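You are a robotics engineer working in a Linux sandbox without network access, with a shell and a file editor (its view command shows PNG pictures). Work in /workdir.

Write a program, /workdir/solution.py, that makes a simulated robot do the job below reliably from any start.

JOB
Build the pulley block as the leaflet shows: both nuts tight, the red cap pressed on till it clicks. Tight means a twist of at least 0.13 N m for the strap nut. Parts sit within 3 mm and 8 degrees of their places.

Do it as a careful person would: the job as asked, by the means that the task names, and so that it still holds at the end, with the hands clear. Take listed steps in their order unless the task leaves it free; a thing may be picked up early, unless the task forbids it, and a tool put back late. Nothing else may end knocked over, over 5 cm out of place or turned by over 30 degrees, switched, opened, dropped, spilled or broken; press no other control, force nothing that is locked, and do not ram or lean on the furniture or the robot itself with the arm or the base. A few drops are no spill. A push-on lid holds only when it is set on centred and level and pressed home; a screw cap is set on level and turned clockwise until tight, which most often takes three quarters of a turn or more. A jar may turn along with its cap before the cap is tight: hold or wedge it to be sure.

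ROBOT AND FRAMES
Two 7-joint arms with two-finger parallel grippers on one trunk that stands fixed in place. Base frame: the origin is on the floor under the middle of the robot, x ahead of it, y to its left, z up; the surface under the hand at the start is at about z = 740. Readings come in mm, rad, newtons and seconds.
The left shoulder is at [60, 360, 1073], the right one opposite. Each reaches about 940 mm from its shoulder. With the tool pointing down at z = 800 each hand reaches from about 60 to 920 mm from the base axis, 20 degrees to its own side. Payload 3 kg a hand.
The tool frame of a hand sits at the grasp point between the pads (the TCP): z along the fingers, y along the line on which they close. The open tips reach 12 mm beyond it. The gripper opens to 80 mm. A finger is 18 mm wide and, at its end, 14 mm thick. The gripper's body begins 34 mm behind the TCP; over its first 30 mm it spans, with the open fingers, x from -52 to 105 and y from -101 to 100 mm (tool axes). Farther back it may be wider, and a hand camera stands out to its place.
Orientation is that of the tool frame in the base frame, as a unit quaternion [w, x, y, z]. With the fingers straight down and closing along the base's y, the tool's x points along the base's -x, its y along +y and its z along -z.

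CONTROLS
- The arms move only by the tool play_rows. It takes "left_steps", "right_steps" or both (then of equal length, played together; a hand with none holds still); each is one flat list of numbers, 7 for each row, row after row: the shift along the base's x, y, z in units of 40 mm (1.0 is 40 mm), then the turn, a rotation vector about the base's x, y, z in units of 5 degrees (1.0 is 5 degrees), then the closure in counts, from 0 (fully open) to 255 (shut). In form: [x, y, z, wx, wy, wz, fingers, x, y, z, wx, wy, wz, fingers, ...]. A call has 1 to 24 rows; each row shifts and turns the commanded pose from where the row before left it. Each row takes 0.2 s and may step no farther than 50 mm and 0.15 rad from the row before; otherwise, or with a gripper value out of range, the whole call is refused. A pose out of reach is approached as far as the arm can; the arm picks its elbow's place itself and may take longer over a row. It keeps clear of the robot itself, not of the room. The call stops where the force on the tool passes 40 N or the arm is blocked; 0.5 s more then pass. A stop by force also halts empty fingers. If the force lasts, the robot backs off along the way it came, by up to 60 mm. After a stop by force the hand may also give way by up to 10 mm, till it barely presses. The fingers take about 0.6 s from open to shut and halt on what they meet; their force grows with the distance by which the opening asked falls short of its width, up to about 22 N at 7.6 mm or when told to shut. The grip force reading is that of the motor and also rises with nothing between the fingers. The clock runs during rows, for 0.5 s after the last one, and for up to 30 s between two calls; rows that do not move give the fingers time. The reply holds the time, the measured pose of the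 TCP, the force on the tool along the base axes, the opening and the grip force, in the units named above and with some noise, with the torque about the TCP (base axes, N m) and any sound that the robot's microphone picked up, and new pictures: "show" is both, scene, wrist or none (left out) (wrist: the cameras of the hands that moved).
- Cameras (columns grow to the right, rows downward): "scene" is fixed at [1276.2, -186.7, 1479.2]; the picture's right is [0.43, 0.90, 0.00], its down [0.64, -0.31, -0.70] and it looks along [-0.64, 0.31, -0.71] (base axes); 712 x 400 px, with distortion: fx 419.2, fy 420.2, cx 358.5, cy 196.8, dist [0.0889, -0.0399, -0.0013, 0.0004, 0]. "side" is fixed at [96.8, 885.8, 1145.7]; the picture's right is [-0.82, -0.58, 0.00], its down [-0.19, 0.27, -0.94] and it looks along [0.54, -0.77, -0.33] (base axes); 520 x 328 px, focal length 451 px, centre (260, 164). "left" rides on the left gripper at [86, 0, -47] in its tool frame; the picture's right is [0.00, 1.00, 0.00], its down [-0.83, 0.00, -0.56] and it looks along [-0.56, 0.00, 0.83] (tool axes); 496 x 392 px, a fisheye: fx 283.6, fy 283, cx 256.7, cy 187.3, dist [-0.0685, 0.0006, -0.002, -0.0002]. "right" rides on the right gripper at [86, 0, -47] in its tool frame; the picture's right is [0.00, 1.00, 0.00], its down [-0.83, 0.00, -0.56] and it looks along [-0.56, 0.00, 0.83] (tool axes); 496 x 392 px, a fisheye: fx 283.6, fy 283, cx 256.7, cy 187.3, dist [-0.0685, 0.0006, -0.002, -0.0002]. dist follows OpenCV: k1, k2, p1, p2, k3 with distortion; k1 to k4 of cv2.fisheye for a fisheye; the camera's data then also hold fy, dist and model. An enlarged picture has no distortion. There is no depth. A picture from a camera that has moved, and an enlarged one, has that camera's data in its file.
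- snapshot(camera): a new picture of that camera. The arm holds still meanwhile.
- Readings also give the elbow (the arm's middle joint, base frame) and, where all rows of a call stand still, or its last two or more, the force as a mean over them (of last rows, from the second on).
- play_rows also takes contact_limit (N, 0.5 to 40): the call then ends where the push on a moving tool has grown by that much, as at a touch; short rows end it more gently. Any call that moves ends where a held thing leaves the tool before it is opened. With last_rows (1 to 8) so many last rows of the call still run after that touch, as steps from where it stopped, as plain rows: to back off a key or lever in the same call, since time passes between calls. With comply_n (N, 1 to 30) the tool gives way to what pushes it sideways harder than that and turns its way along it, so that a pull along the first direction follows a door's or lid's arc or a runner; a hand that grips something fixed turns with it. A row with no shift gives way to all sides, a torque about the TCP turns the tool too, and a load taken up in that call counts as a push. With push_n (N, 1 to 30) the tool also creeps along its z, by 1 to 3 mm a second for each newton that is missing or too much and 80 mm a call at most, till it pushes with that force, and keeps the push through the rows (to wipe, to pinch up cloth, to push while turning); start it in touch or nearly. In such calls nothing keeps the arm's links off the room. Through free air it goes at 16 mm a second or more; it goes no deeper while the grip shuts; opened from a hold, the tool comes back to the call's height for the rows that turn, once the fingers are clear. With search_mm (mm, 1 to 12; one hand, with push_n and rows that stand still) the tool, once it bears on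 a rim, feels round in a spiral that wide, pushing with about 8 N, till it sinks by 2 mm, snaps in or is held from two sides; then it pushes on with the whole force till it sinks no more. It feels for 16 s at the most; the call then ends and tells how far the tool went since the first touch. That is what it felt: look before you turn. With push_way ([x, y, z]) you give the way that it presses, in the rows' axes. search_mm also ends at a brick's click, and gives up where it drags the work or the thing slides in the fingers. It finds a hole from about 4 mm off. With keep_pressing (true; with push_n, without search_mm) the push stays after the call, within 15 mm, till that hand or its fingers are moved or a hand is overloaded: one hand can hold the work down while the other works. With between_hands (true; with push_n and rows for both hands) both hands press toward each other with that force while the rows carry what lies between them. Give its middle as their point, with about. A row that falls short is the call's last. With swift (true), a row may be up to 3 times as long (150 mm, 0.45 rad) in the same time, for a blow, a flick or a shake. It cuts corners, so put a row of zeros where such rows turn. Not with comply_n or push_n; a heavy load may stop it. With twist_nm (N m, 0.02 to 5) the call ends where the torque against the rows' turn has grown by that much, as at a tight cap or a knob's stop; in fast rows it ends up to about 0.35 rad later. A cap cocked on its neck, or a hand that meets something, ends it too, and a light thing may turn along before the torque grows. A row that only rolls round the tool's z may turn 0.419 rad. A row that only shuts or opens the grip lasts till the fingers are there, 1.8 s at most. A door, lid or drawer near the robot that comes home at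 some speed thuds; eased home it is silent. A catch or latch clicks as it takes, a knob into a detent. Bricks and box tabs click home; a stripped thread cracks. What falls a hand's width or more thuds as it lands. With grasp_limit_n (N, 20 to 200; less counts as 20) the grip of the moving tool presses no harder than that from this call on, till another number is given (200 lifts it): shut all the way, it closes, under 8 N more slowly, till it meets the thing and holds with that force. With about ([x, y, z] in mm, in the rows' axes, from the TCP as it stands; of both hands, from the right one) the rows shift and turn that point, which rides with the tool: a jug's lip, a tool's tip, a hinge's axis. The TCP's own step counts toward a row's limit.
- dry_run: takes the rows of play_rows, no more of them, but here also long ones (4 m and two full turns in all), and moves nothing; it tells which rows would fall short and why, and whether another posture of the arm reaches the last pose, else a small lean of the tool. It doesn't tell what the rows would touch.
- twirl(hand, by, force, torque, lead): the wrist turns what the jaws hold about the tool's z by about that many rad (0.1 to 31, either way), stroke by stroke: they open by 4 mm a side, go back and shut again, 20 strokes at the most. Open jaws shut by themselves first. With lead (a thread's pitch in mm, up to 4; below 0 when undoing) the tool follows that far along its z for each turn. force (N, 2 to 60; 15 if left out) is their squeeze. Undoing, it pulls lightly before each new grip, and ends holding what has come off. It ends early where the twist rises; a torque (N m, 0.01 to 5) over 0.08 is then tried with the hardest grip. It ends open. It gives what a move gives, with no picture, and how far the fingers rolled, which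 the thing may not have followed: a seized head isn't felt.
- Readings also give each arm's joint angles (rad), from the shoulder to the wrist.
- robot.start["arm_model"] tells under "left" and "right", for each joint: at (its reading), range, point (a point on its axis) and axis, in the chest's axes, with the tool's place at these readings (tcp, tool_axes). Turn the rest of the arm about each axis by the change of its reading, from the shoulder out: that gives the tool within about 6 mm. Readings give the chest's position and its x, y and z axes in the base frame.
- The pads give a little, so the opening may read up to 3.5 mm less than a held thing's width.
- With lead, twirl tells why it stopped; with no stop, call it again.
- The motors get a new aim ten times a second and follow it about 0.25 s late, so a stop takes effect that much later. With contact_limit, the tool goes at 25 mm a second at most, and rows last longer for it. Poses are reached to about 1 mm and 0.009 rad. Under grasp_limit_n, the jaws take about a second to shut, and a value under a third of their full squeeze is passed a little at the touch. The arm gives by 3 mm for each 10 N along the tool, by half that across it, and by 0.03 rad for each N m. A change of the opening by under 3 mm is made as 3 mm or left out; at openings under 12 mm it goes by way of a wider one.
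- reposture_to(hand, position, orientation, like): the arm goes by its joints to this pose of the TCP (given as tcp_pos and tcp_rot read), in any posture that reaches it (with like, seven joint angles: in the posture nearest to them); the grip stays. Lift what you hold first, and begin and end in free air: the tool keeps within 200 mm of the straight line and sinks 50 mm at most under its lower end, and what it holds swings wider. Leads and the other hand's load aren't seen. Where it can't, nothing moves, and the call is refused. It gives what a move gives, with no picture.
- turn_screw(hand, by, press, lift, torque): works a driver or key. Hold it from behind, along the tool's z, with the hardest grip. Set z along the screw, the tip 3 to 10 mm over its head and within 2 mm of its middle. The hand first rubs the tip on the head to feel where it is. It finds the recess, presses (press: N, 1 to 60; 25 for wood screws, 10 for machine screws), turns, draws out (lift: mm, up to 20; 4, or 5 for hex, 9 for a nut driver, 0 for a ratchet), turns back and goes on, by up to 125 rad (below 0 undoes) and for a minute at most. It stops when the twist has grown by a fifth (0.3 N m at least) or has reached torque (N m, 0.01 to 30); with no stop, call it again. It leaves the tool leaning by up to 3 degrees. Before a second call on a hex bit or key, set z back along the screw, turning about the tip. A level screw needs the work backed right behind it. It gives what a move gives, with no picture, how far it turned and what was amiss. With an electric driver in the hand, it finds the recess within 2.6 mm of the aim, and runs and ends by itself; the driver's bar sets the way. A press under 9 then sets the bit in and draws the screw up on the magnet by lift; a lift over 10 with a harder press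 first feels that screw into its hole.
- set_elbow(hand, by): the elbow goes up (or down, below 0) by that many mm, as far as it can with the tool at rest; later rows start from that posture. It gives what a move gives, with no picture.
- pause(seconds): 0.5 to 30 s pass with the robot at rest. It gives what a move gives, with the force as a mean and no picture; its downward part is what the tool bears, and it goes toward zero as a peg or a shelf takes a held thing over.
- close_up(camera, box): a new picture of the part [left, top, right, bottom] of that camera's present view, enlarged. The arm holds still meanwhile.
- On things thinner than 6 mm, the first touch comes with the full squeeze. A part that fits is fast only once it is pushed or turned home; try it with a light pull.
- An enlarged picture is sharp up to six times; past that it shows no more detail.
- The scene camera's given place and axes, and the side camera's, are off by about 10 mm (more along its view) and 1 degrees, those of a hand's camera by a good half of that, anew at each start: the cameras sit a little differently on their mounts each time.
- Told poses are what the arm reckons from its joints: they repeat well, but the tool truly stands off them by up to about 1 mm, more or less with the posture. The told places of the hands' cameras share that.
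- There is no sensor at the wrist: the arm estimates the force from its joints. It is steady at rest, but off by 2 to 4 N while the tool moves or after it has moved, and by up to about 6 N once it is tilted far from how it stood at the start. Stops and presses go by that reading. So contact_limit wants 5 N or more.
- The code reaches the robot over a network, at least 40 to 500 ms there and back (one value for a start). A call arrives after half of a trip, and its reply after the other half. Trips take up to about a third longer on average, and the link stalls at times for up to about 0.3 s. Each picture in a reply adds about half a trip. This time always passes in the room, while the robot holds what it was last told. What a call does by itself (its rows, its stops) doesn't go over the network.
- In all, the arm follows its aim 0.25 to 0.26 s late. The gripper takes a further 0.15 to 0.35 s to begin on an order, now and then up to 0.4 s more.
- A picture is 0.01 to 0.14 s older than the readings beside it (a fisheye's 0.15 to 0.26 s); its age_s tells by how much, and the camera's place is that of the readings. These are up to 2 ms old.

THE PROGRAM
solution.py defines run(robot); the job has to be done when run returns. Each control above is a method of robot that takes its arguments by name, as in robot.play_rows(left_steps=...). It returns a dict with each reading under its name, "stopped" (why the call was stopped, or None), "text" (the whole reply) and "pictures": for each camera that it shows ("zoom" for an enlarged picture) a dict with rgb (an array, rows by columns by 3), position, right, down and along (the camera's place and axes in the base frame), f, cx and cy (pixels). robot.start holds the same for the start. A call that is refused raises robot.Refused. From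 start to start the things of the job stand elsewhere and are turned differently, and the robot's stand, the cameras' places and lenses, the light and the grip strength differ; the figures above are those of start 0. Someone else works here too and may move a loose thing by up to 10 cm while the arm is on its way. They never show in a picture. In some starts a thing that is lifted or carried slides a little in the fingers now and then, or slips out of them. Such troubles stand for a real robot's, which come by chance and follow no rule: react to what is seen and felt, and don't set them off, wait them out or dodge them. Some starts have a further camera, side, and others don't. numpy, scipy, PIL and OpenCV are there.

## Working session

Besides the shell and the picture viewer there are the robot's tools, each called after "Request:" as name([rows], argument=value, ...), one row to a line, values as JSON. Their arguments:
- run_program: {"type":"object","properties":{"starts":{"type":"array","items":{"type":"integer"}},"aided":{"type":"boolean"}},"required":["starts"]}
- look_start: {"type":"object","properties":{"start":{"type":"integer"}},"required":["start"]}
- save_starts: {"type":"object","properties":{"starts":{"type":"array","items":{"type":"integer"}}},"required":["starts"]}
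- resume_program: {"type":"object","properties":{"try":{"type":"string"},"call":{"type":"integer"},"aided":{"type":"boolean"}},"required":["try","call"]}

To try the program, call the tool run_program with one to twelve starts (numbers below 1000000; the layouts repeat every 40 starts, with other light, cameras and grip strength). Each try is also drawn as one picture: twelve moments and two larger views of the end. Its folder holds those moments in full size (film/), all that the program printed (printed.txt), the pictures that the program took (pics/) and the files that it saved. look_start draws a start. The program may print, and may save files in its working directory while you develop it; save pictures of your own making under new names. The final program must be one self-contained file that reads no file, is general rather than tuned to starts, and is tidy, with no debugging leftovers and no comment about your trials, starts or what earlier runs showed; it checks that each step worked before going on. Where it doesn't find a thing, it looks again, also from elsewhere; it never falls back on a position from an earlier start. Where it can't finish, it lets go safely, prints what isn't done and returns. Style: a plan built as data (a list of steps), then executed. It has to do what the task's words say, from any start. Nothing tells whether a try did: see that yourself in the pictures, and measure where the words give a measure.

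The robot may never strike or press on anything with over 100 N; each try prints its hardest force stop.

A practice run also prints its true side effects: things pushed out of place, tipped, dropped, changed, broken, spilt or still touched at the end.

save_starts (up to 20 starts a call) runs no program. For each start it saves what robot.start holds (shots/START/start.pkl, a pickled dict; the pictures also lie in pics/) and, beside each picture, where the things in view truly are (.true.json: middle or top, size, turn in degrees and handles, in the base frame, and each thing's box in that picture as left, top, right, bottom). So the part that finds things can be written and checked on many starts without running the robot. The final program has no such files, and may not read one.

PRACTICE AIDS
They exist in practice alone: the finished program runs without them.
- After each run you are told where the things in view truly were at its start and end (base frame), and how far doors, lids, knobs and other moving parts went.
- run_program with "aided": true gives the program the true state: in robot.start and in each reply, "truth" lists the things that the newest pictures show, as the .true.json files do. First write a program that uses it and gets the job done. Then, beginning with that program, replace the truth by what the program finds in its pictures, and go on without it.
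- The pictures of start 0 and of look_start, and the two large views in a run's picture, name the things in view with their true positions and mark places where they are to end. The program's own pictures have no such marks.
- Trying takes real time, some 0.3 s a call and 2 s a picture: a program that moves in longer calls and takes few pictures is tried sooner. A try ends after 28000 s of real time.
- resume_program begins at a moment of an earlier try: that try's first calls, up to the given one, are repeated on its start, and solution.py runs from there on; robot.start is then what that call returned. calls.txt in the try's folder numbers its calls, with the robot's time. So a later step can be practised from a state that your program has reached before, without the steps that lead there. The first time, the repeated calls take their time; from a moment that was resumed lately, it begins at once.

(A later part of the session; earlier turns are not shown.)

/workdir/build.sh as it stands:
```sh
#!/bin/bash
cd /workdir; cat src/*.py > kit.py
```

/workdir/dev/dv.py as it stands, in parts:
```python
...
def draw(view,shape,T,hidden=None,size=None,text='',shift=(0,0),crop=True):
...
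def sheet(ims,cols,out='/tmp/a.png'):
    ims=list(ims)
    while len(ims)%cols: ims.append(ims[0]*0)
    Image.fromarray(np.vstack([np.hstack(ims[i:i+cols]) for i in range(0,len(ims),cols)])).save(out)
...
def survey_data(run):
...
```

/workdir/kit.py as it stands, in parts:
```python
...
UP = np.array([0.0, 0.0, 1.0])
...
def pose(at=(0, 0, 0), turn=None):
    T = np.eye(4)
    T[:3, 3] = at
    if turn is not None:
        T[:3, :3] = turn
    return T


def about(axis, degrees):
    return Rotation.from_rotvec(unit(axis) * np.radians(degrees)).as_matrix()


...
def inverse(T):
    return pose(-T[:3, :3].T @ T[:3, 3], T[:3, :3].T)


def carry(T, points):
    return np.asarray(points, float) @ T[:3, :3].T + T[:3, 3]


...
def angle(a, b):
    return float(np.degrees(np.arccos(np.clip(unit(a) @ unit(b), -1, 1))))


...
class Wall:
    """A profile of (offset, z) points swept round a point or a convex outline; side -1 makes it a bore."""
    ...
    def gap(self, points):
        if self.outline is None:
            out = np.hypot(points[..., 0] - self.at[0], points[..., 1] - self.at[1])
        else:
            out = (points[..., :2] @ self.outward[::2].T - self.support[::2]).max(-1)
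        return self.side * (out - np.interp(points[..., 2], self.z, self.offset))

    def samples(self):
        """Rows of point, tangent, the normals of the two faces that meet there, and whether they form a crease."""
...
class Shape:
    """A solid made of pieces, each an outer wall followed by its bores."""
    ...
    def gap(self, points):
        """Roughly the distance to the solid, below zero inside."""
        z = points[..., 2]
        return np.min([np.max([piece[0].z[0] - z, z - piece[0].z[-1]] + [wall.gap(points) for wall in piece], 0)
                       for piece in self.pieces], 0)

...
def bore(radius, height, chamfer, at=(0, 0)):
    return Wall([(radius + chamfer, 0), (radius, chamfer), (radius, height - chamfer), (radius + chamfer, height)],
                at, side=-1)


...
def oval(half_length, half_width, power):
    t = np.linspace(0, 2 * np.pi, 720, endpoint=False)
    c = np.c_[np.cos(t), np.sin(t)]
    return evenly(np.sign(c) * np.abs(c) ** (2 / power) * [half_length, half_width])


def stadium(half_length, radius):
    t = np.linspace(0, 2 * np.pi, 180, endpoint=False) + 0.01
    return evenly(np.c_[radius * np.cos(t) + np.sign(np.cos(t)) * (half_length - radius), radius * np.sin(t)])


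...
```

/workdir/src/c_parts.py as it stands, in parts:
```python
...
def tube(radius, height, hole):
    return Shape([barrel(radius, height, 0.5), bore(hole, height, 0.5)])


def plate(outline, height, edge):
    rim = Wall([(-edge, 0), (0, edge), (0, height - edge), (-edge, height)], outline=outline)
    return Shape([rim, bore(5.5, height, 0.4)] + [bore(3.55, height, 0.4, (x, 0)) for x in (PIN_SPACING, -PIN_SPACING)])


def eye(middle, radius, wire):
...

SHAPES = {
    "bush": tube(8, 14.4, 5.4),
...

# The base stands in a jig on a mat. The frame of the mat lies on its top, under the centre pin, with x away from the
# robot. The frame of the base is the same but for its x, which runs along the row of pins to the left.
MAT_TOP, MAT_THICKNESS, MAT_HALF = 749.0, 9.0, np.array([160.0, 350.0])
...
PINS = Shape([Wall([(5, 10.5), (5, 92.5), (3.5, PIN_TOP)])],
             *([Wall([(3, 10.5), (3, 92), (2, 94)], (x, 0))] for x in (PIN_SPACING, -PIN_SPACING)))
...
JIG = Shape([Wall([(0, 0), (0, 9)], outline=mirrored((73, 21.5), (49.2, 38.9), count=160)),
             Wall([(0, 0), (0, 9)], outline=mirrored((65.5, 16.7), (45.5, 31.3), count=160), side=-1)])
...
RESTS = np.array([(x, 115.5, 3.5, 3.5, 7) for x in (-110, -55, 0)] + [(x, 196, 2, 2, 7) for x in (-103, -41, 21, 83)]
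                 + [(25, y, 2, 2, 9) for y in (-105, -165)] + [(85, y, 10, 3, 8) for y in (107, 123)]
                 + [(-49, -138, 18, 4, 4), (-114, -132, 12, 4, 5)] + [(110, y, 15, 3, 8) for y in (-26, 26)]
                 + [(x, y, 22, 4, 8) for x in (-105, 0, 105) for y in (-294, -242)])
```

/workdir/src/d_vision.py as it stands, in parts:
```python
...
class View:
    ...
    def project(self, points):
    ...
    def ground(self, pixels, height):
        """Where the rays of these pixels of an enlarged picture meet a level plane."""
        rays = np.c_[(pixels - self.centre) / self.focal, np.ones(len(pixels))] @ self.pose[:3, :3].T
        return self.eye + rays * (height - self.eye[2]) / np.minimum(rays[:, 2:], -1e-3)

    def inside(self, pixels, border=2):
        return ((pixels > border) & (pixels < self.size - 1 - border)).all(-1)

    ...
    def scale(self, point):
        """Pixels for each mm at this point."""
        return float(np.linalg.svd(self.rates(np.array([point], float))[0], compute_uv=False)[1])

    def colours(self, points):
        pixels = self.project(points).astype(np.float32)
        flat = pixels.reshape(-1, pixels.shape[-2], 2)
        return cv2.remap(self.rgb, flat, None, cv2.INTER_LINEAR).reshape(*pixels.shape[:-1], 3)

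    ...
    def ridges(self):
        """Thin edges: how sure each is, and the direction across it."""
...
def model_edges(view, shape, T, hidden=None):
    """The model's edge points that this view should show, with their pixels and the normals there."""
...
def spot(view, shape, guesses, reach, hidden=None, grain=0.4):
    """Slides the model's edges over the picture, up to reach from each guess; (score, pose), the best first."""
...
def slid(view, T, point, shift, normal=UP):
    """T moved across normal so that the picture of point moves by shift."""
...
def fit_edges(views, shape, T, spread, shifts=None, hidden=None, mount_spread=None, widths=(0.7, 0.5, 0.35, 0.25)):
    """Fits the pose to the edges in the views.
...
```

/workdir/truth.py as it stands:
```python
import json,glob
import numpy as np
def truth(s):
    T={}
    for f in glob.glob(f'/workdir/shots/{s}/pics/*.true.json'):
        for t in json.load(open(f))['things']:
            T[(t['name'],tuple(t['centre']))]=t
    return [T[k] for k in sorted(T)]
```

View /tmp/a.png

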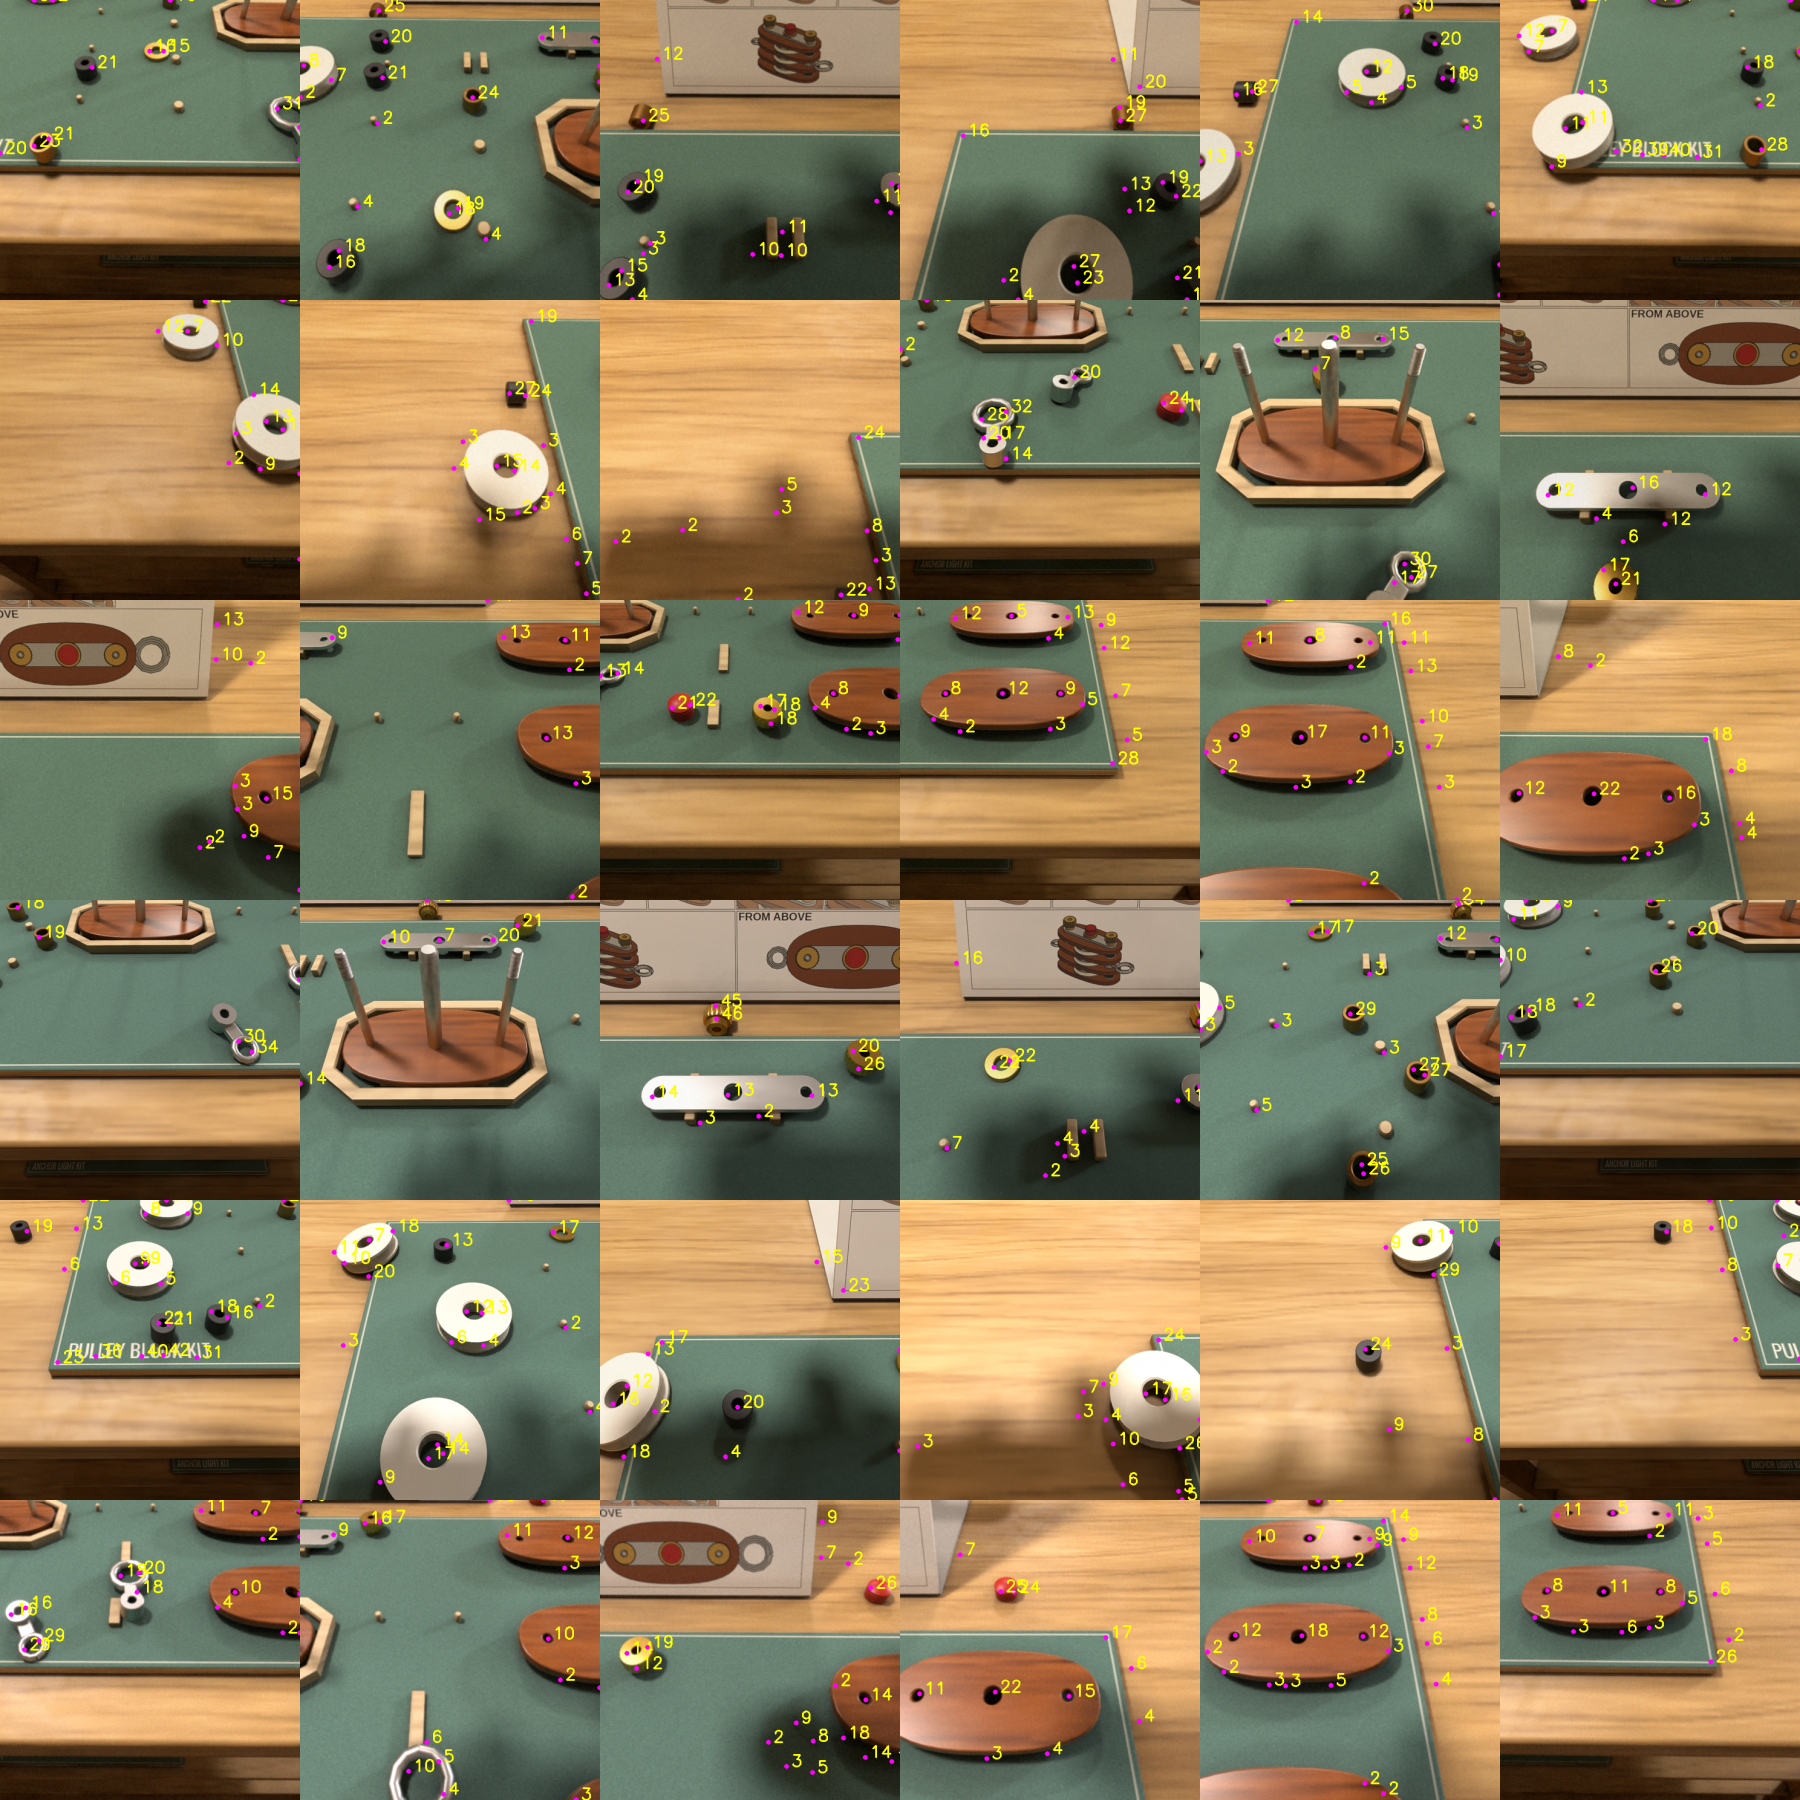

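```bash
cd /workdir; python3 - <<'E'
s=open('src/c_parts.py').read()
a=s.index('SHAPES = {'); b=s.index('# The base stands')
s=s[:a]+'''@dataclass(frozen=True)
class Kind:
    shape: Shape
    band: tuple  # the heights between which the pads can hold it
    rests: tuple  # the tilts about its y at which it may lie
    colour: str
    round: bool = True
    flips: bool = True  # either face may be the top


KINDS = {
    "bush": Kind(tube(8, 14.4, 5.4), (0, 14.4), (0, 90), "brass"),
    "spacer": Kind(tube(9, 15, 3.4), (0, 15), (0, 90), "black"),
    "washer": Kind(tube(12, 4, 5.4), (0, 4), (0,), "brass"),
    "sheave": Kind(Shape([Wall([(28, 0), (28, 1.7), (23.5, 7), (28, 12.3), (28, 14)]), bore(8.4, 14, 1.0)]),
                   (0, 14), (0, 12), "pale"),
    "nut": Kind(Shape([Wall([(7.5, 0), (7.5, 6.5), (10.6, 6.51), (10.6, 17)]), Wall([(3.2, 0), (3.2, 17)], side=-1)]),
                (6.5, 17), (0, 90, 180), "brass", flips=False),
    "cap": Kind(Shape([Wall([(9.5, 0), (9.5, 8.6), (9.1, 9), (9.5, 9.4), (9.5, 11.8), (0.1, 14.2)])]),
                (0, 11.8), (0, 90, 180), "red", flips=False),
    "cheek": Kind(plate(oval(63, 29.5, 2.56), 7, 0.6), (0, 7), (0,), "teak", round=False),
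    "strap": Kind(plate(stadium(55, 11), 4, 0.4), (0, 4), (0,), "pale", round=False),
    "large eye": Kind(eye(33, 14, 3.5), (0, 15), (6,), "pale", round=False),
    "small eye": Kind(eye(27, 8, 2.5), (0, 15), (11,), "pale", round=False),
}

'''+s[b:]
open('src/c_parts.py','w').write(s)
E
./build.sh; echo "SHAPES={k:v.shape for k,v in KINDS.items()}" >> dev/dv.py
cat > dev/rec0.py <<'E'
from dv import *
import sys,time
from truth import truth
def surface(mat,p): 
    return MAT_TOP-MAT_THICKNESS*(np.abs(carry(inverse(mat),p)[:2])>MAT_HALF+1).any()
def cover(v,mask,P,sc):
    px=v.project(P)
    if v.inside(px,-50).any():
        h=cv2.convexHull(np.clip(px,-2000,2000).astype(np.int32)); cv2.fillConvexPoly(mask,h,1); cv2.polylines(mask,[h],True,1,int(3*sc))
def seeds(v,mat):
    sure,way=v.ridges(); 
    c=cv2.GaussianBlur(np.log(v.rgb.astype(np.float32)+10),(0,0),1.0); green=cv2.erode((c[...,1]-c[...,0]>0.1).astype(np.uint8),np.ones((5,5)))
    v.mask=mask=np.zeros(sure.shape,np.uint8); B=mat@pose(turn=about(UP,90))
    v.sc=sc=v.scale(v.ground(v.size[None]/2,749)[0])
    cover(v,mask,carry(B,JIG.skin),sc)
    for p in PINS.pieces: cover(v,mask,carry(B,p[0].samples()[:,:3]),sc)
    for x,y,a,b,h in RESTS: cover(v,mask,carry(mat,list(itertools.product((x-a,x+a),(y-b,y+b),(0,h)))),sc)
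    w=np.where(sure>.35,sure,0)*(1-green)*(1-mask)
    t=cv2.GaussianBlur(np.dstack([w,w*np.cos(2*way),w*np.sin(2*way)]).astype(np.float32),(0,0),5*sc)
    r=(t[...,0]-np.hypot(t[...,1],t[...,2]))*sc
    pk=np.argwhere((r>=cv2.dilate(r,np.ones((21,21))))&(r>.1))[:,::-1]
    g=carry(inverse(mat),v.ground(pk,752))
    return [(r[p[1],p[0]]*min(1,np.minimum(p,v.size-p).min()/sc/40),v,p) for p,q in zip(pk,g) if -215<q[0]<200+(abs(q[1])>215)*100 and v.inside(p,8*sc)]
def resting(kind,point,z):
    out=[]
    for tilt in kind.rests:
        n=1 if kind.round and tilt%180==0 else 8 if kind.round and tilt<45 else 36
        for yaw in np.arange(n)*360/n:
            if yaw>=180 and kind.flips and tilt%90==0: break
            R=about(UP,yaw)@about((0,1,0),tilt); m=R@kind.shape.middle
            out.append(pose([point[0]-m[0],point[1]-m[1],z-(kind.shape.skin@R[2]).min()],R))
    return out
def colour(v,S,T):
    P=carry(T,S.skin); eye=carry(inverse(T),v.eye)
    Q=S.skin+(S.middle-S.skin)*.12; Q=carry(T,Q[S.gap(Q)<0]); Q=Q[v.inside(v.project(Q))]
    return np.median(v.colours(Q[None])[0],0) if len(Q) else np.zeros(3)
def identify(v,px,mat):
    p=v.ground(px[None],MAT_TOP+7)[0]; z=surface(mat,p); p=v.ground(px[None],z+7)[0]; res=[]
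    for name,k in KINDS.items():
        S=k.shape; g=S.radius/25
        sc,T,sh=spot(v,S,resting(k,p,z),.8*S.radius+3,grain=g)[0]
        T=slid(v,T,carry(T,S.middle),sh)
        F=fit_edges([v],S,T,[3,3,4,4,4,8],widths=[w for w in(2,1.4,1,.7,.5,.35) if w<1.2*g+.3])
        n=len(model_edges(v,S,F.pose)[0])
        res.append((F.support,name,F.pose,sc,n))
    return sorted(res,key=lambda r:-r[0])
if __name__=='__main__':
  ims=[]
  for run in sys.argv[1:]:
    tiles,mat=survey_data(run); t=time.time(); tried=[]
    for r,v,px in sorted([s for v in tiles for s in seeds(v,mat)],key=lambda s:-s[0]):
        p=v.ground(px[None],752)[0]
        if v.mask[px[1],px[0]] or sum(np.linalg.norm(p-q)<15 for q in tried)>=1: continue
        tried.append(p); R=identify(v,px,mat); b=R[0]; S=KINDS[b[1]].shape
        print('%2d'%(r*100),(carry(b[2],S.middle)-mat[:3,3]).round(0),'%3d'%angle(UP,b[2][:3,2]),colour(v,S,b[2]),' '.join('%s %.2f/%.2f'%(x[1],x[0],x[3]) for x in R[:3]))
        ims.append(draw(v,S,b[2],size=200,text='%s %.2f'%(b[1],b[0])))
        if b[0]>.45:
            for u in tiles: cover(u,u.mask,carry(b[2],S.skin),u.sc)
    print(run,time.time()-t)
  sheet(ims,10)
E
OMP_NUM_THREADS=1 ./py dev/rec0.py 019_start12
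```

```text
46 [173.  14.  -1.]  91 [112.   70.5  20.5] nut 0.73/0.64 spacer 0.59/0.44 cap 0.50/0.42
42 [-152.  273.   17.]  90 [40.5 43.  35.5] bush 0.51/0.41 small eye 0.50/0.47 large eye 0.50/0.55
40 [-146.  264.    7.]   1 [79.  78.  72.5] small eye 0.49/0.46 large eye 0.45/0.54 bush 0.44/0.33
36 [-145.  288.    8.]   2 [102. 120. 105.] large eye 0.50/0.50 bush 0.41/0.30 nut 0.38/0.32
30 [-135.  -70.    5.]  10 [126. 116. 106.] small eye 0.72/0.70 bush 0.57/0.42 washer 0.56/0.38
29 [108. 359.   4.]  15 [255. 255. 243.] sheave 0.74/0.50 cap 0.37/0.28 bush 0.28/0.25
29 [ 22. 134.   4.]   1 [54.5 50.  25. ] bush 0.79/0.72 cap 0.47/0.34 spacer 0.41/0.37
27 [-25.  93.   5.]   1 [56.  50.  23.5] bush 0.80/0.65 spacer 0.43/0.36 washer 0.40/0.32
26 [-76. 129.   4.]   1 [47.5 44.  20.5] bush 0.78/0.70 spacer 0.47/0.40 cap 0.44/0.33
26 [-150. -340.   10.]  89 [102. 124. 110.] cap 0.39/0.29 bush 0.36/0.21 strap 0.28/0.41
25 [ 203. -267.   -5.] 179 [187.  60.  48.] cap 0.63/0.48 spacer 0.46/0.34 nut 0.41/0.30
25 [-153.  331.   12.]  94 [108. 133. 116.] spacer 0.42/0.33 cap 0.41/0.34 nut 0.37/0.30
24 [ -5. 414.  -2.]   1 [85.5 78.  75. ] spacer 0.87/0.73 cap 0.58/0.47 nut 0.50/0.45
23 [213. 189.  -1.]  93 [188. 167. 148.] bush 0.49/0.33 spacer 0.42/0.32 cap 0.36/0.29
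22 [131. 167.   2.]   2 [238.  204.5 107.5] washer 0.83/0.67 cap 0.56/0.34 nut 0.51/0.36
22 [ 105. -268.   12.]   1 [178.5 105.   67. ] cheek 0.72/0.69 washer 0.40/0.29 strap 0.39/0.45
20 [ -61. -144.   14.]  97 [209.  185.5 154. ] nut 0.49/0.27 cap 0.46/0.36 large eye 0.44/0.47
20 [101. 287.   8.]   0 [54.5 49.  47. ] spacer 0.79/0.65 cap 0.57/0.45 nut 0.48/0.50
19 [133. -83.   8.]   3 [91.5 71.5 29.5] nut 0.74/0.56 cap 0.49/0.34 bush 0.37/0.35
18 [ -80. -144.   12.]  82 [75. 81. 73.] cap 0.53/0.36 nut 0.46/0.36 large eye 0.44/0.47
18 [-112. -145.    7.]   2 [159.5 150.  140. ] spacer 0.60/0.45 cap 0.52/0.39 nut 0.47/0.34
18 [ 110. -233.   19.]  17 [108.  84.  47.] sheave 0.25/0.34 large eye 0.23/0.38 nut 0.22/0.29
18 [-124.  230.    6.]   1 [46.5 45.5 40.5] spacer 0.84/0.65 cap 0.53/0.41 large eye 0.51/0.54
18 [   1. -268.   11.]   0 [179. 107.  71.] cheek 0.73/0.78 washer 0.39/0.32 bush 0.39/0.30
18 [147. 344.  10.]  90 [135. 157. 133.] cap 0.31/0.25 bush 0.29/0.20 large eye 0.24/0.34
17 [ 140. -340.    9.]  90 [114. 139. 122.] cap 0.35/0.33 bush 0.28/0.22 spacer 0.25/0.23
16 [253. 221.   2.]  95 [192. 171. 151.] nut 0.54/0.26 spacer 0.46/0.30 bush 0.45/0.31
14 [110.  -0.   8.]   0 [159.5 147.  134. ] strap 0.70/0.71 spacer 0.48/0.39 washer 0.46/0.36
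14 [-69. 288.   8.]   0 [180.  164.  146.5] sheave 0.85/0.67 cap 0.78/0.50 spacer 0.47/0.31
13 [ 25. 262.   7.]   1 [255.  252.  237.5] sheave 0.78/0.80 bush 0.43/0.28 spacer 0.42/0.27
12 [  77. -352.   -1.]  91 [193. 147. 100.] cap 0.38/0.28 spacer 0.30/0.24 nut 0.23/0.22
11 [-104. -268.   11.]   0 [166. 100.  68.] cheek 0.70/0.72 washer 0.37/0.33 bush 0.36/0.28
10 [109. 359.   5.]  15 [236.  214.5 191.5] sheave 0.78/0.48 large eye 0.30/0.35 cap 0.26/0.18
 7 [ 18. 353.  -0.]  86 [215.5 168.  112. ] spacer 0.36/0.25 bush 0.32/0.25 strap 0.26/0.30
 4 [106.  46.   9.]   2 [27. 34. 27.] nut 0.65/0.34 cap 0.56/0.31 spacer 0.31/0.25
019_start12 20.380526065826416
```

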